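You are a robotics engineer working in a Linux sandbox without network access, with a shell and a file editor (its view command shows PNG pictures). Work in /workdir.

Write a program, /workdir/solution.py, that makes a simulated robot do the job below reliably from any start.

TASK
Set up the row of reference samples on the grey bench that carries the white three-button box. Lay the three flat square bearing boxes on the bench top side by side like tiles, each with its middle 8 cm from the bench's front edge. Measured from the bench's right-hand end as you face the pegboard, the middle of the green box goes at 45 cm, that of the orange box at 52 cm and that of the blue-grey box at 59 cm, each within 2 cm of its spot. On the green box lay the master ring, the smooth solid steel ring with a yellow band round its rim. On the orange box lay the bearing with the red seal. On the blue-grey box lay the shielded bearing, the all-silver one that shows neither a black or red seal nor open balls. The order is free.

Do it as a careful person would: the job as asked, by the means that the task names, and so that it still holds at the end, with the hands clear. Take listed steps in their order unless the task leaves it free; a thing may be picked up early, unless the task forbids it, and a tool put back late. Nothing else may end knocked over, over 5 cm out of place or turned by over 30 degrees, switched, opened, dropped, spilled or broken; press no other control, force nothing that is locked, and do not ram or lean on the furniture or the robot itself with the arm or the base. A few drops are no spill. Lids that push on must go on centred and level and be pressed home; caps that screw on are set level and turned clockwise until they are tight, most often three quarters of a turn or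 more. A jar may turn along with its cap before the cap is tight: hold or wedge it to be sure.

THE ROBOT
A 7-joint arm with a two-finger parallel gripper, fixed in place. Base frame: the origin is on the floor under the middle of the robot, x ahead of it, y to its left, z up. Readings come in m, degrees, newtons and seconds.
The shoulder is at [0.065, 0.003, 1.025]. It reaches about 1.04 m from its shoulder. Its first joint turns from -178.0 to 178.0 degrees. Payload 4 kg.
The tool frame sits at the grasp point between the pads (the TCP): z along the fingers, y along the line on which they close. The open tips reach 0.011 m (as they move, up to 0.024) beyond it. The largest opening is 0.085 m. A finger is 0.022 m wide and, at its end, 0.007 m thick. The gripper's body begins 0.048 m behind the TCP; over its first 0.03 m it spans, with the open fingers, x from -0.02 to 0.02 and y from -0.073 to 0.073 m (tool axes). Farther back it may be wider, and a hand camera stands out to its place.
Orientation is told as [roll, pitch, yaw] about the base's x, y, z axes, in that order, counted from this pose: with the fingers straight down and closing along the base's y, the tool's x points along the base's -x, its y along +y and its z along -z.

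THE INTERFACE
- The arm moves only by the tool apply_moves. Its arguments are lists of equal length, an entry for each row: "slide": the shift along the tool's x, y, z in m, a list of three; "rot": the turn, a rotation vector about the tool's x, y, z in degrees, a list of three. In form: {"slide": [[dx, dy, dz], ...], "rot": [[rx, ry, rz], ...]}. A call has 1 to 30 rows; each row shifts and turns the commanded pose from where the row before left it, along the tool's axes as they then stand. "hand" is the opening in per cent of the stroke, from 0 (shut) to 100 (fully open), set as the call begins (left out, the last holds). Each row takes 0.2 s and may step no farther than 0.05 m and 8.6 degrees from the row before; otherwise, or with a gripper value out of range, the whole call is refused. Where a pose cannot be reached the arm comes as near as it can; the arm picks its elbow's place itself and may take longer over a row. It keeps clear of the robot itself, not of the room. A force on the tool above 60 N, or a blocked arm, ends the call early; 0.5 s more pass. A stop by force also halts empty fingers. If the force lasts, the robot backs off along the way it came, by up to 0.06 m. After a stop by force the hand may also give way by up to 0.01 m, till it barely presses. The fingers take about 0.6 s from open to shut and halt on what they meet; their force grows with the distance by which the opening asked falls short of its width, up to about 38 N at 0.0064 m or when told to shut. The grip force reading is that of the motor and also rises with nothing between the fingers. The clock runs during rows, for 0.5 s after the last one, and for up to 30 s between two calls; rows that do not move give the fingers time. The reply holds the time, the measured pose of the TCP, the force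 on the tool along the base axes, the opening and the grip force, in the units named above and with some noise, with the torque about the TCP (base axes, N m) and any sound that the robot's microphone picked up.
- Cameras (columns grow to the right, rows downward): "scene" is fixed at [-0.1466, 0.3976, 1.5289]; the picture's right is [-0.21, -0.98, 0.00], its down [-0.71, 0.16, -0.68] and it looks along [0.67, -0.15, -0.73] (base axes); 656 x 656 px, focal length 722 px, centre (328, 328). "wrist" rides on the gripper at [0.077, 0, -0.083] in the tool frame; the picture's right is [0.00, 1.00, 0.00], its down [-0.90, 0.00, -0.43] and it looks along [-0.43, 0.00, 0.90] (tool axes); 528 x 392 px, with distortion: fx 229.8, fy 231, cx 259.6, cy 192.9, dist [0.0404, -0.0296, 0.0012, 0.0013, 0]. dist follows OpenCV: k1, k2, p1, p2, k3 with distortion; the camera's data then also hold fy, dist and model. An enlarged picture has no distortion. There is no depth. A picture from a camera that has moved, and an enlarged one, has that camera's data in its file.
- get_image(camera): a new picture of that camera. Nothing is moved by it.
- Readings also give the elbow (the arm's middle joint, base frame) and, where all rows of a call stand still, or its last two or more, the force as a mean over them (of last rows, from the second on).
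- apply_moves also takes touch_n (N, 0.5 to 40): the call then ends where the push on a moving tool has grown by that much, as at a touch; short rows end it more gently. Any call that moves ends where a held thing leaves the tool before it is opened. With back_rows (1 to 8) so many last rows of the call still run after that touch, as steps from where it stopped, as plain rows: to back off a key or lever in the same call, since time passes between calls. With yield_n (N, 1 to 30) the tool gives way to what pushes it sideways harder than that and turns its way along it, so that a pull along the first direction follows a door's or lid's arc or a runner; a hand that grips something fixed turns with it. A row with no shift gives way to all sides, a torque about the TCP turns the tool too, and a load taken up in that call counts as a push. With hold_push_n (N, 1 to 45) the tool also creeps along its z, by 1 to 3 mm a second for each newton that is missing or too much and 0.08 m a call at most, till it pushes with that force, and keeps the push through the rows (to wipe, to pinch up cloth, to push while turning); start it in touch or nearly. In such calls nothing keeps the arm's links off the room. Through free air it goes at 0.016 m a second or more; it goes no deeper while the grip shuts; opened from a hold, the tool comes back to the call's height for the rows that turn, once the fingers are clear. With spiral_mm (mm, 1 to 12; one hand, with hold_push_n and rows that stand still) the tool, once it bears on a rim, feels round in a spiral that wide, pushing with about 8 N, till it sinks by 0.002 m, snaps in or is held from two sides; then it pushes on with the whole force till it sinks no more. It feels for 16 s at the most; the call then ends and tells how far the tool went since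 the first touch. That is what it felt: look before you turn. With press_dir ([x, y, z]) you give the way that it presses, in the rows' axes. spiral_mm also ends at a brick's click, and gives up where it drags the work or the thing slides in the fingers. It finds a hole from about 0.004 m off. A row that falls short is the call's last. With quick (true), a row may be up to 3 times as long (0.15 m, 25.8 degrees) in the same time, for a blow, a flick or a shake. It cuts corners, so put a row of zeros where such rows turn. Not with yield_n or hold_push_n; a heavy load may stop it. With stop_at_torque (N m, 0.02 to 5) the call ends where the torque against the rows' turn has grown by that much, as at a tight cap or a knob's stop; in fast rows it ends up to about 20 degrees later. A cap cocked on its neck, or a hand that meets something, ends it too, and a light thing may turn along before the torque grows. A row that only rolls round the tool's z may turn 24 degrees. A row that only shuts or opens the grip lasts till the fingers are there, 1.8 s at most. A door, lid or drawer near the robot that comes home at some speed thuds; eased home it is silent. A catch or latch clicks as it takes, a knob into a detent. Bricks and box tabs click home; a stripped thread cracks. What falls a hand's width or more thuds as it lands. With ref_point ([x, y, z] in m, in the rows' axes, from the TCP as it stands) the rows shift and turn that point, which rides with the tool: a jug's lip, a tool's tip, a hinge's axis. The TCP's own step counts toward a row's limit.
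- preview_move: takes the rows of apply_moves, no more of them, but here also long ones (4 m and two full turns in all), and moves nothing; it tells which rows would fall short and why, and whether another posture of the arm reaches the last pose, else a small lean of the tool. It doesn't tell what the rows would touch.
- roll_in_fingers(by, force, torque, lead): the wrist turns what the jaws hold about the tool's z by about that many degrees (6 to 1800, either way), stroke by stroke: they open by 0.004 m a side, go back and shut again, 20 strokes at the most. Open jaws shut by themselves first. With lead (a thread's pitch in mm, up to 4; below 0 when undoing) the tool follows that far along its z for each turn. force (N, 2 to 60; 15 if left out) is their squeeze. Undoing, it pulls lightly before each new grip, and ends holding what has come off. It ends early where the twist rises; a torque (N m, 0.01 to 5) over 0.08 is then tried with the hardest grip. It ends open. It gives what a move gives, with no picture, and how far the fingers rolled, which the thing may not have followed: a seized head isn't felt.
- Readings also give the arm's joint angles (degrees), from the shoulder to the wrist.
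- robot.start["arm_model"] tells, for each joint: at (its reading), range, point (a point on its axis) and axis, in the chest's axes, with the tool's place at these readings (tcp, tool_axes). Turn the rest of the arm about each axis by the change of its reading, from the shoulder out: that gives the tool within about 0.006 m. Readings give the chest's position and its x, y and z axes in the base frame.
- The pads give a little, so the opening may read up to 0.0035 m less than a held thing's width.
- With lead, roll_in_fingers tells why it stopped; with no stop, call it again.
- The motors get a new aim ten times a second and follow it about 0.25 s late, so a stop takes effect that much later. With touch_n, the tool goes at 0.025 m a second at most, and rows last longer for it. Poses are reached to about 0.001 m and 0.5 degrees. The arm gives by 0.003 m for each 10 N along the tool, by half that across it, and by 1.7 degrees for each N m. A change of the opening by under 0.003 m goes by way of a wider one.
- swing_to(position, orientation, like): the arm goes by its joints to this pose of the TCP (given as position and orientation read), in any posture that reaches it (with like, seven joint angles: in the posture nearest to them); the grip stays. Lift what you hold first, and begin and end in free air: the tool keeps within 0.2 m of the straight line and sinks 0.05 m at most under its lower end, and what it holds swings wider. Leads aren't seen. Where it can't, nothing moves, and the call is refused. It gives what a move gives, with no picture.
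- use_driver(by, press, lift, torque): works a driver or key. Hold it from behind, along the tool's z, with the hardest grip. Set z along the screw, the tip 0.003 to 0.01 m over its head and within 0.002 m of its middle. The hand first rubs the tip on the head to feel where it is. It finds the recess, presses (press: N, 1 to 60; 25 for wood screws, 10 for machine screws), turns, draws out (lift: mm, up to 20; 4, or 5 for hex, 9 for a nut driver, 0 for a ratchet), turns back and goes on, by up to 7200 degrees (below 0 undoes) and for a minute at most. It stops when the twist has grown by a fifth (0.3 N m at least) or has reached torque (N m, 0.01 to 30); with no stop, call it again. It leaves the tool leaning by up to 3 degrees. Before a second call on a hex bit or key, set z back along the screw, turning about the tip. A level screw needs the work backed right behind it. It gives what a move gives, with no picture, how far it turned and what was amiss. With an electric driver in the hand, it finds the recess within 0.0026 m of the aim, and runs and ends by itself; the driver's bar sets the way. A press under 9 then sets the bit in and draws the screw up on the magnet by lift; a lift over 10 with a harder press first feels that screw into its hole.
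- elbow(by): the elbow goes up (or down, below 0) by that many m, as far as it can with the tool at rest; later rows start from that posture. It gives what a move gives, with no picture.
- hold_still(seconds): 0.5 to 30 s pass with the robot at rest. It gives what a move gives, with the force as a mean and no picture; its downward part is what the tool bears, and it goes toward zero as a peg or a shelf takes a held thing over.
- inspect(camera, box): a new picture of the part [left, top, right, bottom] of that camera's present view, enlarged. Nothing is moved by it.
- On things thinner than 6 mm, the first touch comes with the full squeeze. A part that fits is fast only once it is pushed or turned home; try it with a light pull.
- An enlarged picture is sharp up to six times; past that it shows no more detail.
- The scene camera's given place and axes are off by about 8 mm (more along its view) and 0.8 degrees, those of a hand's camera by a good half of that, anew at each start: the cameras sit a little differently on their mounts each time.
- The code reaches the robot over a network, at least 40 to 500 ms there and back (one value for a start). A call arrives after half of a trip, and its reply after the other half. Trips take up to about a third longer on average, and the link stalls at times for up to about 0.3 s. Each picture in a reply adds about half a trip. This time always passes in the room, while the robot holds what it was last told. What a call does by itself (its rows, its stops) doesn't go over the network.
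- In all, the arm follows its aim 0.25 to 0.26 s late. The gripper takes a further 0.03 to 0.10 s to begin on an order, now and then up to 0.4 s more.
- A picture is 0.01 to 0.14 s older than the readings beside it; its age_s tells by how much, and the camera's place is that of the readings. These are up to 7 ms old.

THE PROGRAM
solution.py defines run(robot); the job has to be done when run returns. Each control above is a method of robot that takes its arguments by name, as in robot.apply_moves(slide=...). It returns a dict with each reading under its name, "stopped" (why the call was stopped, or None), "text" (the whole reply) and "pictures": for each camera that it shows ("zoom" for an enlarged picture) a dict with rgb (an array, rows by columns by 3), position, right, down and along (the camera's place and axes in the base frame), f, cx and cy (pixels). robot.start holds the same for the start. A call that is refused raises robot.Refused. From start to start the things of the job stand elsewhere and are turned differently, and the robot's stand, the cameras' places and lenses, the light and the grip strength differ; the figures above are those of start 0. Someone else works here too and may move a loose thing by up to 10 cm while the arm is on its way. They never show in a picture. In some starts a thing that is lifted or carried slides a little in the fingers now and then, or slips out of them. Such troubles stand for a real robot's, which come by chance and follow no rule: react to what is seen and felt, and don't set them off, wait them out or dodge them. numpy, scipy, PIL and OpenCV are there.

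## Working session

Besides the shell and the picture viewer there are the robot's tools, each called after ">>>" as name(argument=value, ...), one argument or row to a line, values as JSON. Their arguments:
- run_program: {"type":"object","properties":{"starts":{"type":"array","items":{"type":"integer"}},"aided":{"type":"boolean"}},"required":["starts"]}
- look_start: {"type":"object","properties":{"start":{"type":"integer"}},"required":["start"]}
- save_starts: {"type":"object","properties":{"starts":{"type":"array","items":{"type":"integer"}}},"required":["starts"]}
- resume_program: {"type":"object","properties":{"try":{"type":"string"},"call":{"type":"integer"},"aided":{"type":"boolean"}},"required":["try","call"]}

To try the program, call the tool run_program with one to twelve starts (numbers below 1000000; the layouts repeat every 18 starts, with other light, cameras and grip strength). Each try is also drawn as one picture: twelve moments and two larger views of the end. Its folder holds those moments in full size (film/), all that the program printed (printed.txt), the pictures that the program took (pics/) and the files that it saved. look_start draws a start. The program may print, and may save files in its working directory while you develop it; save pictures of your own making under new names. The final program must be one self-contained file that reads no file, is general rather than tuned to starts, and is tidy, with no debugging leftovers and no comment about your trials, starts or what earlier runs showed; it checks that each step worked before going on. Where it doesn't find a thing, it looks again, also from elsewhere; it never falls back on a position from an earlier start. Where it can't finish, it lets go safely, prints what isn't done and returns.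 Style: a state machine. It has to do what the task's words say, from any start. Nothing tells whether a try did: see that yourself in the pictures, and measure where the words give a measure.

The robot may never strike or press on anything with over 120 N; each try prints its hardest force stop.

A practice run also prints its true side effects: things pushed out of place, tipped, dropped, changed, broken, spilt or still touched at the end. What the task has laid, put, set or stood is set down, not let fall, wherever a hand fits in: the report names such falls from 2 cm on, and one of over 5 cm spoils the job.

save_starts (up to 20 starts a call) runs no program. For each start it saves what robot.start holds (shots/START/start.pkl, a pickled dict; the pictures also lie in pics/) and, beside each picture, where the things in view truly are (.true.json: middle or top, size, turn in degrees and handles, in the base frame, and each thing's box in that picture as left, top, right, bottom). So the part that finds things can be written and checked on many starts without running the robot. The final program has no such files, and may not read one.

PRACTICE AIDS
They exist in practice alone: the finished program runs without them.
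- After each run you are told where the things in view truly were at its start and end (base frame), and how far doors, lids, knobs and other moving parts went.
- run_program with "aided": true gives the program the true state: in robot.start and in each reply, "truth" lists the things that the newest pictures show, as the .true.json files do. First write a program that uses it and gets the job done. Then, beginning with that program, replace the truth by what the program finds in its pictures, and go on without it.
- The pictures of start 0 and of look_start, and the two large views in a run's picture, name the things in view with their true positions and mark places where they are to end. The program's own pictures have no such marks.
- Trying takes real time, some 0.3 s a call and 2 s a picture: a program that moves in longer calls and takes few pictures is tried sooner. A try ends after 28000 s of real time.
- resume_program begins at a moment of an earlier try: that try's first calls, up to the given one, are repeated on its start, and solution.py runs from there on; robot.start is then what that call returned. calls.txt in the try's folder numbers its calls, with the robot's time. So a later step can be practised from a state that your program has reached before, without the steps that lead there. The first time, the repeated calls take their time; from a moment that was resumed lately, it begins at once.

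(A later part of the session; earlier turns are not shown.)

```bash
cd /workdir; cat > util.py <<'E'
import pickle,numpy as np,json,cv2
def load(s):
    return pickle.load(open(f'/workdir/shots/{s}/start.pkl','rb'))
def truth(s):
    return json.load(open(f'/workdir/shots/{s}/pics/000_scene.true.json'))['things']
def bench(t):
    b=[x for x in t if x['name']=='width bench top'][0]
    a=np.radians(b['yaw']);u=np.array([np.cos(a),np.sin(a),0]);v=np.array([-np.sin(a),np.cos(a),0])
    c=np.array(b['top'])+u*b['size'][0]/2-v*b['size'][1]/2
    return c,u,v
def proj(p,X):
    R=np.array([p['right'],p['down'],p['along']]);q=(X-np.array(p['position']))@R.T
    x=q[...,0]/q[...,2];y=q[...,1]/q[...,2]
    if p.get('dist') is not None:
        k1,k2,p1,p2,k3=p['dist'];r2=x*x+y*y;g=1+k1*r2+k2*r2*r2+k3*r2**3
        x,y=x*g+2*p1*x*y+p2*(r2+2*x*x),y*g+p1*(r2+2*y*y)+2*p2*x*y
    return np.stack([p['f']*x+p['cx'],p.get('fy',p['f'])*y+p['cy']],-1)
E
python3 -c "
from util import *
ims=[];ws=[]
for s in [0,1,4,9,12,15]:
    d=load(s);c,u,v=bench(truth(s))
    S,D=np.meshgrid(np.arange(1.1,-0.1,-0.0015),np.arange(0.6,-0.05,-0.0015))
    X=c-S[...,None]*u+D[...,None]*v
    p=d['pictures']['scene'];m=proj(p,X).astype('f4')
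    im=cv2.remap(p['rgb'][:,:,::-1],m[...,0],m[...,1],1)
    for k in range(11): cv2.line(im,(int((1.1-k*.1)/.0015),395),(int((1.1-k*.1)/.0015),405),(0,0,255));cv2.putText(im,str(k*10),(int((1.1-k*.1)/.0015),420),0,.4,(0,0,255))
    ims.append(im);ws.append(d['pictures']['wrist']['rgb'][:,:,::-1])
cv2.imwrite('view/a.png',np.vstack([np.hstack(ims[i:i+2]) for i in (0,2,4)]))
for s in range(18):
    d=load(s);p=d['pictures']['wrist'];print(s,p['rgb'].shape,p['f'],p['fy'],p['cx'],p['cy'],p['dist'],(p['position']-d['position']).round(4),p['along'],d['pictures']['scene']['rgb'].shape,d['pictures']['scene'].get('dist'),d['joint angles'])
cv2.imwrite('view/b.png',np.vstack([np.hstack([cv2.resize(w,(528,392)) for w in ws[i:i+3]]) for i in (0,3)]))
"
```

```text
0 (392, 528, 3) 229.8 231.0 259.6 192.9 [ 0.0404 -0.0296  0.0012  0.0013  0.    ] [-0.0772  0.0005  0.0828] [ 0.432  -0.0012 -0.9019] (656, 656, 3) None [121.3, -44.2, 80.6, 91.7, 43.7, 95.3, 140.7]
1 (392, 528, 3) 229.8 231.0 259.6 192.9 [ 0.0404 -0.0296  0.0012  0.0013  0.    ] [-0.0772  0.0002  0.0828] [ 4.292e-01  9.000e-04 -9.032e-01] (656, 656, 3) None [76.6, 19.7, -1.8, 86.4, 0.6, 73.9, 101.6]
2 (392, 528, 3) 229.8 231.0 259.6 192.9 [ 0.0404 -0.0296  0.0012  0.0013  0.    ] [-0.0772 -0.0005  0.0829] [ 4.288e-01  8.000e-04 -9.034e-01] (656, 656, 3) None [70.3, 14.5, 1.9, 79.7, -0.5, 85.8, 111.6]
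3 (392, 528, 3) 229.8 231.0 259.6 192.9 [ 0.0404 -0.0296  0.0012  0.0013  0.    ] [-0.0774 -0.0001  0.0828] [ 4.305e-01 -8.000e-04 -9.025e-01] (656, 656, 3) None [-10.5, 16.6, -46.3, 92.1, 12.3, 76.6, 142.5]
4 (392, 528, 3) 229.8 231.0 259.6 192.9 [ 0.0404 -0.0296  0.0012  0.0013  0.    ] [-0.0764 -0.0004  0.0827] [ 4.315e-01 -2.000e-04 -9.021e-01] (656, 656, 3) None [43.9, 14.5, -3.1, 82.8, 0.8, 82.7, 133.1]
5 (392, 528, 3) 229.8 231.0 259.6 192.9 [ 0.0404 -0.0296  0.0012  0.0013  0.    ] [-0.0766 -0.0004  0.0828] [ 4.302e-01 -1.000e-04 -9.027e-01] (656, 656, 3) None [52.3, 13.1, -0.3, 97.4, 0.1, 69.5, 127.4]
6 (392, 528, 3) 229.8 231.0 259.6 192.9 [ 0.0404 -0.0296  0.0012  0.0013  0.    ] [-0.077  -0.0004  0.0828] [ 4.302e-01  5.000e-04 -9.027e-01] (656, 656, 3) None [76.9, 20.1, -3.5, 86.4, 1.2, 73.5, 99.5]
7 (392, 528, 3) 229.8 231.0 259.6 192.9 [ 0.0404 -0.0296  0.0012  0.0013  0.    ] [-0.077  -0.0001  0.0831] [ 4.296e-01 -3.000e-04 -9.030e-01] (656, 656, 3) None [71.8, 25.7, -0.4, 78.7, 0.2, 75.6, 107.8]
8 (392, 528, 3) 229.8 231.0 259.6 192.9 [ 0.0404 -0.0296  0.0012  0.0013  0.    ] [-0.0774 -0.0005  0.083 ] [ 4.295e-01  4.000e-04 -9.031e-01] (656, 656, 3) None [68.6, 19.8, -1.9, 91.1, 0.7, 69.0, 109.4]
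9 (392, 528, 3) 229.8 231.0 259.6 192.9 [ 0.0404 -0.0296  0.0012  0.0013  0.    ] [-0.0767  0.0003  0.0824] [ 0.4313  0.0015 -0.9023] (656, 656, 3) None [32.6, 29.3, -8.9, 73.3, 4.5, 77.8, 138.7]
10 (392, 528, 3) 229.8 231.0 259.6 192.9 [ 0.0404 -0.0296  0.0012  0.0013  0.    ] [-0.0764 -0.0001  0.0826] [ 4.311e-01 -4.000e-04 -9.023e-01] (656, 656, 3) None [73.0, 22.7, -0.1, 81.5, 0.0, 75.8, 106.8]
11 (392, 528, 3) 229.8 231.0 259.6 192.9 [ 0.0404 -0.0296  0.0012  0.0013  0.    ] [-0.0771 -0.0004  0.0828] [ 0.4326  0.     -0.9016] (656, 656, 3) None [70.5, 15.5, -0.6, 85.3, 0.2, 79.2, 108.8]
12 (392, 528, 3) 229.8 231.0 259.6 192.9 [ 0.0404 -0.0296  0.0012  0.0013  0.    ] [-0.0733  0.0004  0.075 ] [ 4.308e-01 -4.000e-04 -9.024e-01] (656, 656, 3) None [73.1, 18.7, -5.2, 82.0, 1.7, 79.4, 101.7]
13 (392, 528, 3) 229.8 231.0 259.6 192.9 [ 0.0404 -0.0296  0.0012  0.0013  0.    ] [-0.0767 -0.0002  0.0828] [ 0.431   0.0011 -0.9023] (656, 656, 3) None [74.9, 17.7, 0.6, 78.7, -0.2, 83.6, 105.6]
14 (392, 528, 3) 229.8 231.0 259.6 192.9 [ 0.0404 -0.0296  0.0012  0.0013  0.    ] [-0.0768 -0.0009  0.0825] [ 0.4329  0.0011 -0.9014] (656, 656, 3) None [80.7, 20.2, -1.9, 86.0, 0.8, 73.7, 97.3]
15 (392, 528, 3) 229.8 231.0 259.6 192.9 [ 0.0404 -0.0296  0.0012  0.0013  0.    ] [-0.0769 -0.0006  0.0828] [ 0.4313  0.     -0.9023] (656, 656, 3) None [66.1, 16.9, -1.9, 80.6, 0.6, 82.5, 112.1]
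16 (392, 528, 3) 229.8 231.0 259.6 192.9 [ 0.0404 -0.0296  0.0012  0.0013  0.    ] [-0.0771  0.0004  0.0824] [ 4.298e-01  8.000e-04 -9.029e-01] (656, 656, 3) None [56.3, 32.5, 101.0, 88.6, -32.1, 97.0, -137.7]
17 (392, 528, 3) 229.8 231.0 259.6 192.9 [ 0.0404 -0.0296  0.0012  0.0013  0.    ] [-0.0769 -0.0003  0.0827] [ 4.290e-01 -2.000e-04 -9.033e-01] (656, 656, 3) None [64.0, 18.3, -1.7, 89.2, 0.6, 72.5, 114.1]
```

View /workdir/view/a.png

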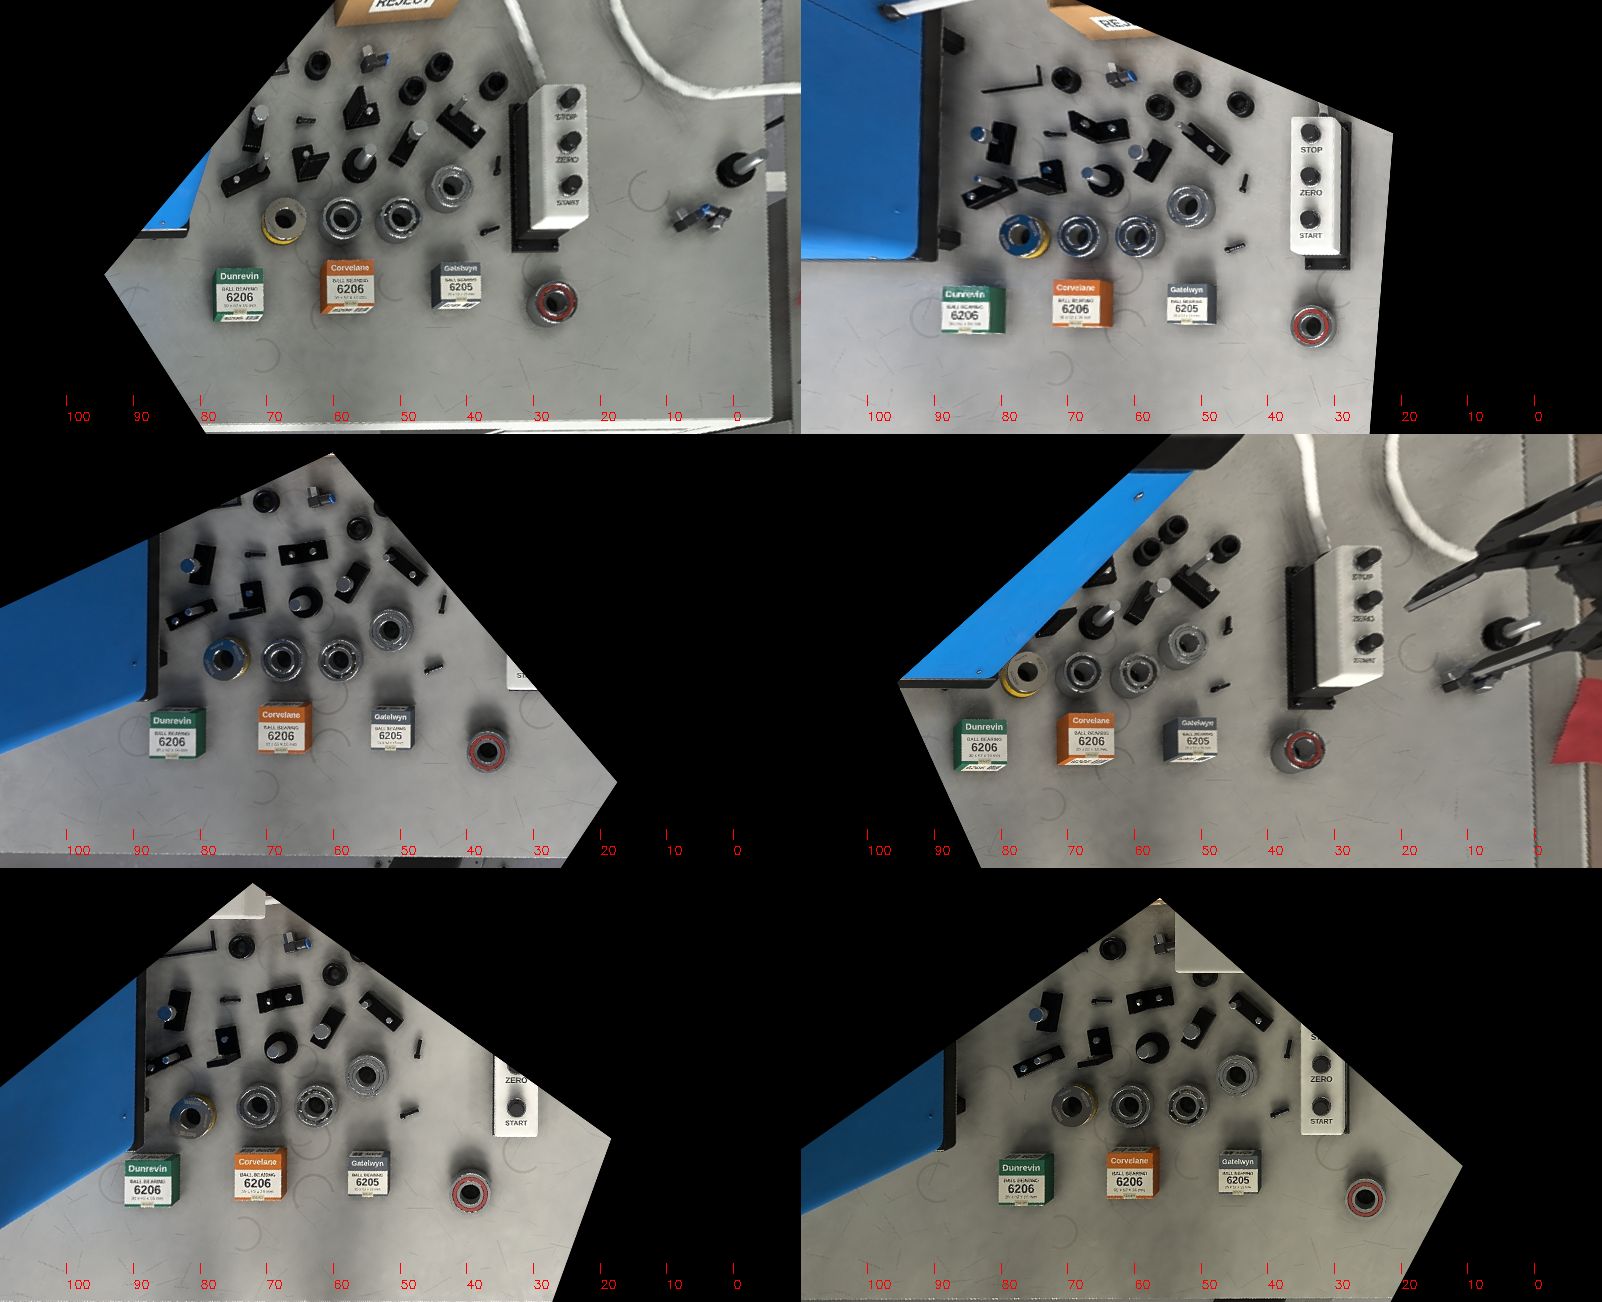

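View /workdir/view/b.png

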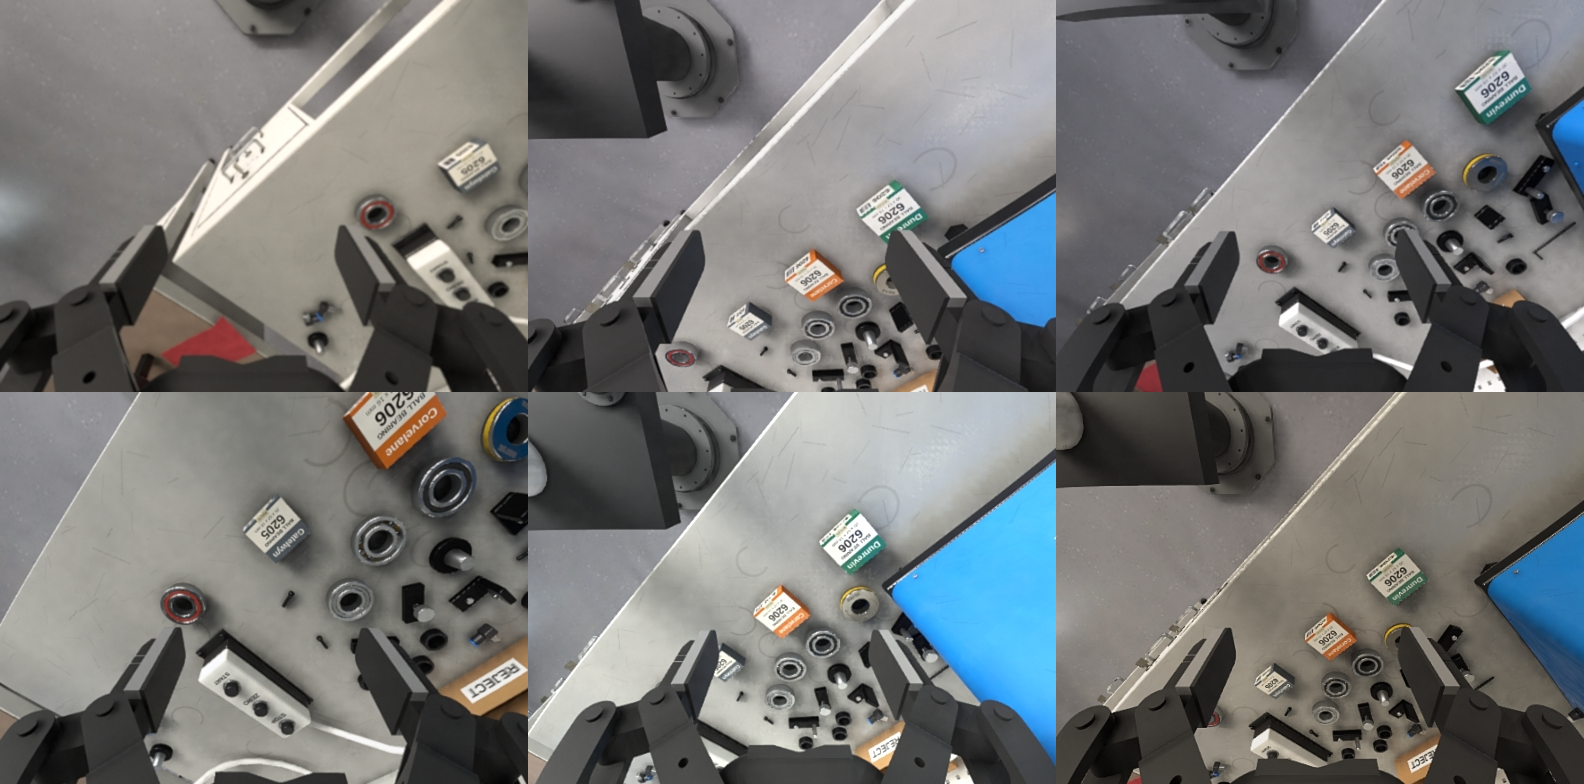

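```bash
cd /workdir; cat > solution.py <<'E'
import numpy as np, pickle, time
from scipy.spatial.transform import Rotation as Rot
R0=np.diag([-1.,1,-1])
def rotm(o): return Rot.from_euler('xyz',o,degrees=True).as_matrix()@R0
def run(robot):
    st={'r':robot.start}
    t=robot.start['truth']
    t=t['things'] if isinstance(t,dict) else t
    b=[x for x in t if x['name']=='width bench top'][0]
    a=np.radians(b['yaw']);u=np.array([np.cos(a),np.sin(a),0]);v=np.array([-np.sin(a),np.cos(a),0])
    c=np.array(b['top'])+u*b['size'][0]/2-v*b['size'][1]/2
    P=lambda s,d,h: c-s*u+d*v+np.array([0,0,h])
    def go(p,o,step=.04,**k):
        r=st['r'];p0=np.array(r['position']);A=rotm(r['orientation']);B=rotm(o)
        w=Rot.from_matrix(A.T@B).as_rotvec()
        n=int(max(1,np.ceil(np.linalg.norm(p-p0)/step),np.ceil(np.degrees(np.linalg.norm(w))/8)))
        sl=[((A@Rot.from_rotvec(w*i/n).as_matrix()).T@(p-p0)/n).tolist() for i in range(n)]
        r=robot.apply_moves(slide=sl,rot=[np.degrees(w/n).tolist()]*n,**k);st['r']=r
        print('go',np.round(p,4),o,'->',r['position'],r['orientation'],r['stopped'],r['joint angles'],r['time_s'],list(r.get('pictures',{})),r['ft_force'],r['width'])
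        return r
    def swing(p,o,like=None):
        try:
            r=robot.swing_to(position=p.tolist(),orientation=o,**({'like':like} if like else {}));st['r']=r
            print('swing',np.round(p,4),o,r['text'])
        except robot.Refused as e: print('refused',e)
    r=go(np.array(robot.start['position'])*[1,1,0]+[0,0,1.12],[0,0,0])
    print(r['text']);print(r.keys())
    p=P(.55,.1,.3)
    swing(p,[0,0,-45],[45,20,0,80,0,80,90])
    r=robot.get_image(camera='wrist');print(r['text'],r.keys())
    robot.get_image(camera='scene')
    r=robot.inspect(camera='wrist',box=[132,0,396,196]);print(r['text'],{k:(x.shape if k=='rgb' else x) for k,x in r['pictures']['zoom'].items()})
    r=robot.inspect(camera='wrist',box=[0,0,528,392]);print(r['text'],{k:(x.shape if k=='rgb' else x) for k,x in r['pictures']['zoom'].items()})
    r=robot.inspect(camera='wrist',box=[230,60,290,120]);print(r['text'],{k:(x.shape if k=='rgb' else x) for k,x in r['pictures']['zoom'].items()})
    go(P(.15,.1,.25),[0,0,-45]);robot.get_image(camera='wrist')
    go(P(.15,.1,.25),[0,0,-135]);robot.get_image(camera='wrist')
    go(P(.15,.1,.25),[0,0,-225]);robot.get_image(camera='wrist')
    go(P(.55,.1,.25),[0,0,-225]);robot.get_image(camera='wrist')
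    go(P(.75,.1,.25),[0,0,-225]);robot.get_image(camera='wrist')
    go(P(.55,.05,.25),[0,0,-225])
    go(P(.55,.05,.04),[0,0,-225]);robot.get_image(camera='scene')
    robot.get_image(camera='wrist')
    for h in (100,90,80,70,60,35,0):
        go(P(.55,.05,.032),[0,0,-225],hand=h)
        r=go(P(.55,.05,.0),[0,0,-225],step=.002,touch_n=3)
        print(h,r['text'])
    go(P(.55,.05,.1),[0,0,-225],hand=100)
    for y in (-225,-180,-135,-90,-45):
        r=go(P(.55,.1,.12),[0,0,y])
        p=robot.start['pictures']['scene']
        q=(P(.55,.1,.24)-p['position'])@np.array([p['right'],p['down'],p['along']]).T
        x,yy=q[0]/q[2]*p['f']+p['cx'],q[1]/q[2]*p['f']+p['cy']
        robot.inspect(camera='scene',box=[int(max(0,x-170)),int(max(0,yy-170)),int(min(656,x+170)),int(min(656,yy+170))])
E
```

```text
(no output)
```

>>> run_program(
  starts=[0],
  aided=true,
)

```text
start 0: the program ran to its end; ended at 66 s after 46 calls; force stops 0; side effects: none; picture: runs/002_start0/film.png
truly, at the start (base frame, m): bearing box middle [0.269, 0.495, 0.811], turned -45.0 degrees; width bench top top [0.447, 0.599, 0.8], turned -45.0 degrees; bearing box middle [0.389, 0.389, 0.811], turned -45.0 degrees; bearing box middle [0.502, 0.276, 0.81], turned -45.0 degrees; width master ring middle [0.396, 0.523, 0.808], turned 72.0 degrees; red sealed bearing middle [0.583, 0.156, 0.808], turned -17.0 degrees; shielded bearing middle [0.601, 0.382, 0.808], turned -19.0 degrees; inner ring middle [0.583, 0.156, 0.808], turned to -0.0 degrees (shut 0.0, open 360.0); width bench upper right drawer key middle [0.56, -0.063, 0.713], turned to -0.0 degrees (shut 0.0, open 90.0); width gauge start button middle [0.67, 0.268, 0.858], slid to -0.0 (shut 0.0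, open 0.004); m-six by twenty-two cap screw middle [0.604, 0.296, 0.805], turned -25.0 degrees; width bench upper right drawer middle [0.642, 0.027, 0.652], slid to 0.0 (shut 0.0, open 0.3)
truly, at the end (base frame, m): bearing box middle [0.269, 0.495, 0.811], turned -45.0 degrees; width bench top top [0.447, 0.599, 0.8], turned -45.0 degrees; bearing box middle [0.389, 0.389, 0.811], turned -45.0 degrees; bearing box middle [0.502, 0.276, 0.81], turned -45.0 degrees; width master ring middle [0.396, 0.523, 0.808], turned 72.0 degrees; red sealed bearing middle [0.583, 0.156, 0.808], turned -17.0 degrees; shielded bearing middle [0.601, 0.382, 0.808], turned -19.0 degrees; inner ring middle [0.516, 0.403, 0.808], turned to -0.0 degrees (shut 0.0, open 360.0); open bearing middle [0.516, 0.403, 0.808], turned -171.0 degrees; black sealed bearing middle [0.456, 0.463, 0.808], turned 9.0 degrees; inner ring middle [0.456, 0.463, 0.808], turned to -0.0 degrees (shut 0.0, open 360.0); inner ring middle [0.601, 0.382, 0.808], turned to -0.0 degrees (shut 0.0, open 360.0); locating mandrel middle [0.537, 0.502, 0.817], turned -45.0 degrees; sensor bracket middle [0.484, 0.562, 0.821], turned 55.0 degrees; inner ring middle [0.583, 0.156, 0.808], turned to -0.0 degrees (shut 0.0, open 360.0); toe clamp middle [0.608, 0.474, 0.818], turned 15.0 degrees
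truly, parts that move: inner ring turns from 0 (shut) to 360 (open) degrees: -0 at the start, -0 to -0 on the way, -0 at the end; width bench upper right drawer key turns from 0 (shut) to 90 (open) degrees: -0 at the start, -0 to -0 on the way, -0 at the end; width gauge start button slides from 0 (shut) to 4 (open) mm: -0 at the start, -0 to -0 on the way, -0 at the end; width bench upper right drawer slides from 0 (shut) to 300 (open) mm: 0 at the start, 0 to 0 on the way, 0 at the end; inner ring turns from 0 (shut) to 360 (open) degrees: -0 at the start, -0 to -0 on the way, -0 at the end; inner ring turns from 0 (shut) to 360 (open) degrees: -0 at the start, -0 to -0 on the way, -0 at the end; inner ring turns from 0 (shut) to 360 (open) degrees: -0 at the start, -0 to -0 on the way, -0 at the end; width gauge zero button slides from 0 (shut) to 4 (open) mm: -0 at the start, -0 to -0 on the way, -0 at the end
_torque: [-0.02, 0.0, -0.03]
width: 0.0298
grip_force: 0.0
joint angles: [66.5, 32.7, 30.9, 114.4, -25.7, 39.6, -64.3]
elbow: [0.1557, 0.2065, 1.375]
joints allow a turn about the tool's z of: [150.0, -330.0]
chest position: [0.0, 0.0, 1.0246]
chest axes: [[1.0, 0.0, 0.0], [0.0, 1.0, 0.0], [0.0, 0.0, 1.0]]
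stopped in row 6: the force on the tool changed by as much as was asked; the commanded pose now lies on the row's line, as far along as the tool got
go [0.3427 0.279  0.832 ] [0, 0, -225] -> [0.3426, 0.2785, 0.8326] [0.0, 0.0, 134.6] None [67.1, 31.6, 31.8, 114.2, -24.9, 40.9, -65.4] 52.0 [] [-0.9, -0.2, 0.1] 0.0
go [0.3427 0.279  0.8   ] [0, 0, -225] -> [0.3424, 0.2785, 0.8239] [0.1, 0.0, 134.6] stopped in row 7: the force on the tool changed by as much as was asked; the commanded pose now lies on the row's line, as far along as the tool got [66.5, 32.6, 31.0, 114.6, -25.7, 39.6, -64.7] 54.0 [] [0.1, -0.5, 1.3] 0.0
0 time_s: 54.0
position: [0.3424, 0.2785, 0.8239]
orientation: [0.1, 0.0, 134.6]
ft_force: [0.1, -0.5, 1.3]
wrist_torque: [-0.03, 0.0, 0.03]
width: 0.0
grip_force: 26.9
joint angles: [66.5, 32.6, 31.0, 114.6, -25.7, 39.6, -64.7]
elbow: [0.1609, 0.2077, 1.3766]
joints allow a turn about the tool's z of: [150.0, -330.0]
chest position: [0.0, 0.0, 1.0246]
chest axes: [[1.0, 0.0, 0.0], [0.0, 1.0, 0.0], [0.0, 0.0, 1.0]]
stopped in row 7: the force on the tool changed by as much as was asked; the commanded pose now lies on the row's line, as far along as the tool got
go [0.3427 0.279  0.9   ] [0, 0, -225] -> [0.3425, 0.2805, 0.8999] [-0.3, -0.1, 135.0] None [70.8, 24.4, 35.8, 109.7, -18.2, 51.2, -71.0] 55.1 [] [-0.4, -0.4, 0.8] 0.0854
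go [0.3781 0.3144 0.92  ] [0, 0, -225] -> [0.3793, 0.3136, 0.9198] [0.5, -0.1, 135.1] None [68.0, 29.0, 35.1, 97.7, -18.8, 59.9, -71.5] 56.1 [] [0.0, 1.2, 0.2] 0.0854
go [0.3781 0.3144 0.92  ] [0, 0, -180] -> [0.377, 0.3145, 0.9198] [0.1, -0.1, -179.7] None [60.3, 26.8, 22.7, 98.0, -11.8, 57.7, -33.1] 58.5 [] [-0.6, 0.3, -0.3] 0.0854
go [0.3781 0.3144 0.92  ] [0, 0, -135] -> [0.3783, 0.3138, 0.9196] [0.3, 0.2, -134.9] None [53.4, 26.0, 12.5, 97.9, -6.1, 56.5, 6.4] 60.7 [] [-0.1, 0.3, -0.3] 0.0854
go [0.3781 0.3144 0.92  ] [0, 0, -90] -> [0.3781, 0.3142, 0.9197] [0.1, 0.0, -90.2] None [44.8, 26.0, 0.5, 97.5, -0.2, 56.4, 45.5] 63.1 [] [0.2, -0.1, -0.2] 0.0854
go [0.3781 0.3144 0.92  ] [0, 0, -45] -> [0.3781, 0.3147, 0.9205] [0.0, 0.1, -44.9] None [37.8, 26.6, -9.6, 97.0, 5.0, 56.8, 86.0] 65.4 [] [0.0, 0.5, -0.3] 0.0854
```

```bash
cd /workdir; ls runs/002_start0 runs/002_start0/*/; grep -E "^(go|swing|refus|dict)|zoom|'rgb'" runs/002_start0/printed.txt | cut -c1-420 | sed 's/stopped in row.*got//' | head -48; head -30 runs/002_start0/printed.txt | cut -c1-300
```

```text
runs/002_start0:
calls.txt
film
film.png
pics
printed.txt
solution.py

runs/002_start0/film/:
00_0s.png
01_6s.png
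02_6s.png
03_13s.png
04_20s.png
05_26s.png
06_34s.png
07_40s.png
08_48s.png
09_54s.png
10_61s.png
11_66s.png

runs/002_start0/pics/:
000_scene.json
000_scene.png
000_wrist.json
000_wrist.png
004_wrist.json
004_wrist.png
005_scene.json
005_scene.png
006_zoom.json
006_zoom.png
007_zoom.json
007_zoom.png
008_zoom.json
008_zoom.png
010_wrist.json
010_wrist.png
013_wrist.json
013_wrist.png
015_wrist.json
015_wrist.png
018_wrist.json
018_wrist.png
020_wrist.json
020_wrist.png
024_scene.json
024_scene.png
025_wrist.json
025_wrist.png
046_zoom.json
046_zoom.png
048_zoom.json
048_zoom.png
051_zoom.json
051_zoom.png
053_zoom.json
053_zoom.png
055_zoom.json
055_zoom.png
go [ 0.4585 -0.0395  1.12  ] [0, 0, 0] -> [0.4574, -0.0383, 1.1203] [0.1, -0.2, 0.0] None [122.5, -40.5, 78.3, 81.4, 41.0, 103.9, 144.2] 1.1 [] [0.7, -0.1, -0.2] 0.085
dict_keys(['stopped', 'text', 'time_s', 'position', 'orientation', 'ft_force', 'wrist_torque', 'width', 'grip_force', 'joint angles', 'elbow', "joints allow a turn about the tool's z of", 'chest position', 'chest axes', 'truth', 'pictures'])
swing [0.3781 0.3144 1.1   ] [0, 0, -45] time_s: 5.5
2.02 times; it has an f, cx and cy of its own {'position': array([0.3228, 0.3687, 1.1831]), 'right': array([0.7073, 0.7069, 0.0026]), 'down': array([ 0.6368, -0.6388,  0.4317]), 'along': array([ 0.3068, -0.3037, -0.902 ]), 'f': 463.6, 'cx': 256.1, 'cy': 385.6, 'age_s': 0.036, 'rgb': (393, 528, 3)}
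0.93 times; it has an f, cx and cy of its own {'position': array([0.3228, 0.3687, 1.1831]), 'right': array([0.7073, 0.7069, 0.0027]), 'down': array([ 0.6368, -0.6388,  0.4317]), 'along': array([ 0.3069, -0.3036, -0.902 ]), 'f': 213.9, 'cx': 259.6, 'cy': 193.9, 'age_s': 0.05, 'rgb': (393, 528, 3)}
6.68 times; it has an f, cx and cy of its own {'position': array([0.3228, 0.3687, 1.1831]), 'right': array([0.7073, 0.7069, 0.0027]), 'down': array([ 0.6368, -0.6388,  0.4318]), 'along': array([ 0.3069, -0.3037, -0.902 ]), 'f': 1534.5, 'cx': 261.6, 'cy': 875.5, 'age_s': 0.03, 'rgb': (393, 528, 3)}
go [0.6609 0.0315 1.05  ] [0, 0, -45] -> [0.6606, 0.0307, 1.0507] [0.2, 0.1, -44.9] None [3.7, 43.1, 3.0, 41.7, -2.3, 95.2, 133.4] 9.8 [] [0.5, -0.5, -0.5] 0.085
go [0.6609 0.0315 1.05  ] [0, 0, -135] -> [0.6617, 0.0325, 1.049] [0.0, -0.3, -135.1] None [10.1, 44.0, 20.6, 41.4, -14.0, 96.5, 48.3] 13.2 [] [0.8, -0.1, 0.1] 0.085
go [0.6609 0.0315 1.05  ] [0, 0, -225] -> [0.6605, 0.0309, 1.0506] [0.1, 0.3, 135.0] None [15.7, 44.9, 37.1, 42.8, -25.2, 97.7, -36.1] 16.5 [] [-0.3, -0.2, 0.0] 0.085
go [0.3781 0.3144 1.05  ] [0, 0, -225] -> [0.3769, 0.3171, 1.05] [0.0, 0.0, 135.0] None [70.9, 21.6, 38.6, 82.9, -13.5, 80.2, -76.9] 19.9 [] [-0.1, -0.2, 0.7] 0.085
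go [0.2366 0.4558 1.05  ] [0, 0, -225] -> [0.2386, 0.4556, 1.0495] [0.1, -0.1, 135.0] None [89.8, 27.1, 35.7, 74.4, -15.7, 83.3, -100.3] 22.6 [] [-0.4, 0.2, 0.9] 0.085
go [0.3427 0.279  1.05  ] [0, 0, -225] -> [0.341, 0.278, 1.0542] [0.0, -0.1, 135.0] None [75.0, 13.6, 39.2, 92.1, -8.9, 77.5, -79.6] 25.5 [] [-0.4, 0.0, -0.6] 0.085
go [0.3427 0.279  0.84  ] [0, 0, -225] -> [0.3427, 0.2776, 0.8393] [0.0, 0.1, 135.0] None [67.3, 30.8, 32.0, 113.9, -23.9, 41.8, -65.7] 27.4 [] [-0.8, -0.1, 0.6] 0.085
go [0.3427 0.279  0.832 ] [0, 0, -225] -> [0.3434, 0.2798, 0.8323] [-0.2, 0.0, 135.1] None [67.6, 31.9, 32.5, 114.1, -25.6, 41.0, -64.3] 28.9 [] [-0.2, 0.9, -0.7] 0.085
go [0.3427 0.279  0.8   ] [0, 0, -225] -> [0.3434, 0.2802, 0.8109] [-0.1, 0.0, 135.0]  [66.0, 34.3, 30.4, 115.0, -27.7, 37.7, -62.6] 32.2 [] [0.3, -1.4, 0.6] 0.085
go [0.3427 0.279  0.832 ] [0, 0, -225] -> [0.3435, 0.2791, 0.8315] [-0.2, 0.0, 135.1] None [67.4, 31.8, 32.2, 114.2, -25.5, 40.8, -64.3] 33.6 [] [0.3, -0.1, -0.5] 0.0766
go [0.3427 0.279  0.8   ] [0, 0, -225] -> [0.3433, 0.2796, 0.8143] [0.0, 0.0, 135.1]  [66.1, 33.9, 30.6, 114.9, -27.2, 38.2, -63.0] 36.3 [] [0.4, -0.3, 1.0] 0.0766
go [0.3427 0.279  0.832 ] [0, 0, -225] -> [0.3418, 0.2791, 0.8322] [-0.1, 0.0, 134.6] None [67.6, 31.7, 32.3, 114.3, -25.4, 40.8, -65.1] 37.7 [] [0.3, -0.7, 0.6] 0.0685
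go [0.3427 0.279  0.8   ] [0, 0, -225] -> [0.342, 0.2784, 0.8166] [0.0, 0.0, 134.6]  [66.3, 33.4, 30.8, 115.1, -26.9, 38.4, -63.7] 40.4 [] [0.4, 0.5, 1.1] 0.0685
go [0.3427 0.279  0.832 ] [0, 0, -225] -> [0.343, 0.2794, 0.8329] [0.2, -0.4, 135.1] None [66.7, 31.8, 31.7, 113.8, -25.3, 41.5, -64.3] 41.4 [] [0.0, -0.7, 0.1] 0.0591
go [0.3427 0.279  0.8   ] [0, 0, -225] -> [0.3436, 0.2794, 0.8192] [0.0, 0.0, 135.1]  [66.2, 33.3, 30.7, 114.6, -26.4, 39.0, -63.6] 44.0 [] [-1.1, 0.4, 0.3] 0.0591
go [0.3427 0.279  0.832 ] [0, 0, -225] -> [0.3422, 0.2796, 0.8319] [0.0, 0.0, 135.1] None [67.3, 31.7, 31.8, 114.2, -25.0, 40.8, -64.9] 45.4 [] [0.1, -0.4, 0.0] 0.0518
go [0.3427 0.279  0.8   ] [0, 0, -225] -> [0.3422, 0.2787, 0.8205] [0.0, 0.0, 135.1]  [66.3, 33.0, 30.7, 114.8, -26.1, 39.0, -63.9] 47.5 [] [0.1, -0.4, 0.5] 0.0518
go [0.3427 0.279  0.832 ] [0, 0, -225] -> [0.3425, 0.2801, 0.8321] [0.0, 0.1, 135.1] None [67.2, 31.8, 31.7, 114.1, -24.9, 40.9, -65.0] 48.9 [] [0.3, -0.5, -0.5] 0.0298
go [0.3427 0.279  0.8   ] [0, 0, -225] -> [0.3428, 0.2799, 0.8236] [0.0, 0.1, 135.1]  [66.5, 32.7, 30.9, 114.4, -25.7, 39.6, -64.3] 50.9 [] [-0.1, -0.3, 0.3] 0.0298
go [0.3427 0.279  0.832 ] [0, 0, -225] -> [0.3426, 0.2785, 0.8326] [0.0, 0.0, 134.6] None [67.1, 31.6, 31.8, 114.2, -24.9, 40.9, -65.4] 52.0 [] [-0.9, -0.2, 0.1] 0.0
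go [0.3427 0.279  0.8   ] [0, 0, -225] -> [0.3424, 0.2785, 0.8239] [0.1, 0.0, 134.6]  [66.5, 32.6, 31.0, 114.6, -25.7, 39.6, -64.7] 54.0 [] [0.1, -0.5, 1.3] 0.0
go [0.3427 0.279  0.9   ] [0, 0, -225] -> [0.3425, 0.2805, 0.8999] [-0.3, -0.1, 135.0] None [70.8, 24.4, 35.8, 109.7, -18.2, 51.2, -71.0] 55.1 [] [-0.4, -0.4, 0.8] 0.0854
go [0.3781 0.3144 0.92  ] [0, 0, -225] -> [0.3793, 0.3136, 0.9198] [0.5, -0.1, 135.1] None [68.0, 29.0, 35.1, 97.7, -18.8, 59.9, -71.5] 56.1 [] [0.0, 1.2, 0.2] 0.0854
go [0.3781 0.3144 0.92  ] [0, 0, -180] -> [0.377, 0.3145, 0.9198] [0.1, -0.1, -179.7] None [60.3, 26.8, 22.7, 98.0, -11.8, 57.7, -33.1] 58.5 [] [-0.6, 0.3, -0.3] 0.0854
go [0.3781 0.3144 0.92  ] [0, 0, -135] -> [0.3783, 0.3138, 0.9196] [0.3, 0.2, -134.9] None [53.4, 26.0, 12.5, 97.9, -6.1, 56.5, 6.4] 60.7 [] [-0.1, 0.3, -0.3] 0.0854
go [0.3781 0.3144 0.92  ] [0, 0, -90] -> [0.3781, 0.3142, 0.9197] [0.1, 0.0, -90.2] None [44.8, 26.0, 0.5, 97.5, -0.2, 56.4, 45.5] 63.1 [] [0.2, -0.1, -0.2] 0.0854
go [0.3781 0.3144 0.92  ] [0, 0, -45] -> [0.3781, 0.3147, 0.9205] [0.0, 0.1, -44.9] None [37.8, 26.6, -9.6, 97.0, 5.0, 56.8, 86.0] 65.4 [] [0.0, 0.5, -0.3] 0.0854
go [ 0.4585 -0.0395  1.12  ] [0, 0, 0] -> [0.4574, -0.0383, 1.1203] [0.1, -0.2, 0.0] None [122.5, -40.5, 78.3, 81.4, 41.0, 103.9, 144.2] 1.1 [] [0.7, -0.1, -0.2] 0.085
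time_s: 1.1
position: [0.4574, -0.0383, 1.1203]
orientation: [0.1, -0.2, 0.0]
ft_force: [0.7, -0.1, -0.2]
wrist_torque: [0.01, 0.02, 0.02]
width: 0.085
grip_force: 0.1
joint angles: [122.5, -40.5, 78.3, 81.4, 41.0, 103.9, 144.2]
elbow: [0.2121, -0.221, 1.3489]
joints allow a turn about the tool's z of: [360.0, -40.0]
chest position: [0.0, 0.0, 1.0246]
chest axes: [[1.0, 0.0, 0.0], [0.0, 1.0, 0.0], [0.0, 0.0, 1.0]]
dict_keys(['stopped', 'text', 'time_s', 'position', 'orientation', 'ft_force', 'wrist_torque', 'width', 'grip_force', 'joint angles', 'elbow', "joints allow a turn about the tool's z of", 'chest position', 'chest axes', 'truth', 'pictures'])
swing [0.3781 0.3144 1.1   ] [0, 0, -45] time_s: 5.5
position: [0.3777, 0.3142, 1.0998]
orientation: [0.1, 0.0, -45.0]
ft_force: [-0.4, -0.5, 0.5]
wrist_torque: [-0.02, -0.02, -0.01]
width: 0.085
grip_force: 0.0
joint angles: [43.3, 18.4, -1.8, 74.4, 0.6, 87.2, 90.0]
elbow: [0.1588, 0.0869, 1.4246]
chest position: [0.0, 0.0, 1.0246]
chest axes: [[1.0, 0.0, 0.0], [0.0, 1.0, 0.0], [0.0, 0.0, 1.0]]
taken dict_keys(['stopped', 'text', 'taken', 'truth', 'pictures'])
2.02 times; it has an f, cx and cy of its own {'position': array([0.3228, 0.3687, 1.1831]), 'right': array([0.7073, 0.7069, 0.0026]), 'down': array([ 0.6368, -0.6388,  0.4317]), 'along': array([ 0.3068, -0.3037, -0.902 ]), 'f': 463.6, 'cx': 256.1, 'cy': 385.6, 'age_s': 0.036, 'rgb': (393, 528, 3)}
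0.93 times; it has an f, cx and cy of its own {'position': array([0.3228, 0.3687, 1.1831]), 'right': array([0.7073, 0.7069, 0.0027]), 'down': array([ 0.6368, -0.6388,  0.4317]), 'along': array([ 0.3069, -0.3036, -0.902 ]), 'f': 213.9, 'cx': 259.6, 'cy': 193.9, 'age_s': 0.05, 'rgb': (393, 528, 3)}
6.68 times; it has an f, cx and cy of its own {'position': array([0.3228, 0.3687, 1.1831]), 'right': array([0.7073, 0.7069, 0.0027]), 'down': array([ 0.6368, -0.6388,  0.4318]), 'along': array([ 0.3069, -0.3037, -0.902 ]), 'f': 1534.5, 'cx': 261.6, 'cy': 875.5, 'age_s': 0.03, 'rgb': (393, 528, 3)}
go [0.6609 0.0315 1.05  ] [0, 0, -45] -> [0.6606, 0.0307, 1.0507] [0.2, 0.1, -44.9] None [3.7, 43.1, 3.0, 41.7, -2.3, 95.2, 133.4] 9.8 [] [0.5, -0.5, -0.5] 0.085
```

View /workdir/runs/002_start0/film.png

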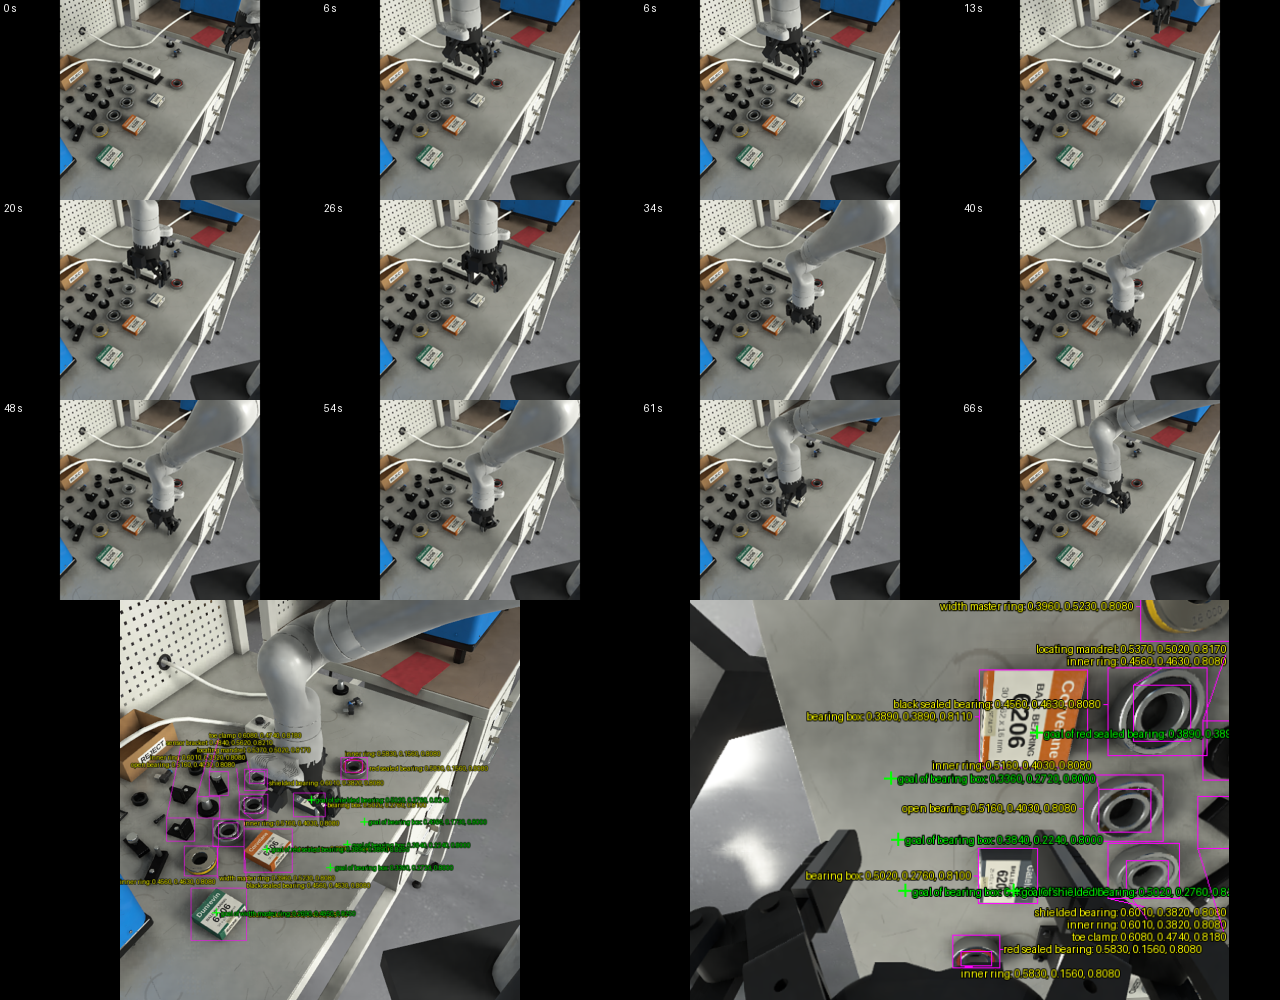

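```bash
cd /workdir; cat >> util.py <<'E'
def pic(path):
    p=json.load(open(path+'.json'));p={k:(np.array(v) if isinstance(v,list) else v) for k,v in p.items()}
    p['rgb']=cv2.imread(path+'.png')[:,:,::-1].copy();return p
def grid(ims,n):
    h=max(i.shape[0] for i in ims);w=max(i.shape[1] for i in ims)
    ims=[cv2.copyMakeBorder(i,0,h-i.shape[0],0,w-i.shape[1],0) for i in ims]
    while len(ims)%n: ims.append(ims[0]*0)
    return np.vstack([np.hstack(ims[i:i+n]) for i in range(0,len(ims),n)])
E
python3 -c "
from util import *
D='runs/002_start0/pics/'
cv2.imwrite('view/a.png',grid([cv2.imread(D+n+'.png') for n in ['004_wrist','006_zoom','007_zoom','008_zoom','010_wrist','013_wrist','015_wrist','018_wrist','025_wrist']],3))
cv2.imwrite('view/b.png',grid([cv2.imread(D+n+'.png') for n in ['046_zoom','048_zoom','051_zoom','053_zoom','055_zoom']],3))
c,u,v=bench(truth(0));ims=[]
for n in ['010_wrist','013_wrist','015_wrist']:
    S,Dd=np.meshgrid(np.arange(.4,-0.15,-0.001),np.arange(0.4,-0.12,-0.001))
    X=c-S[...,None]*u+Dd[...,None]*v
    p=pic(D+n);m=proj(p,X).astype('f4')
    im=cv2.remap(p['rgb'][:,:,::-1],m[...,0],m[...,1],1)
    for k in (0,40):
        cv2.line(im,(400+k,300),(400+k,330),(0,0,255));cv2.line(im,(200,400+k),(230,400+k),(0,0,255))
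    ims.append(im)
cv2.imwrite('view/c.png',grid(ims,3))
"
```

```text
(no output)
```

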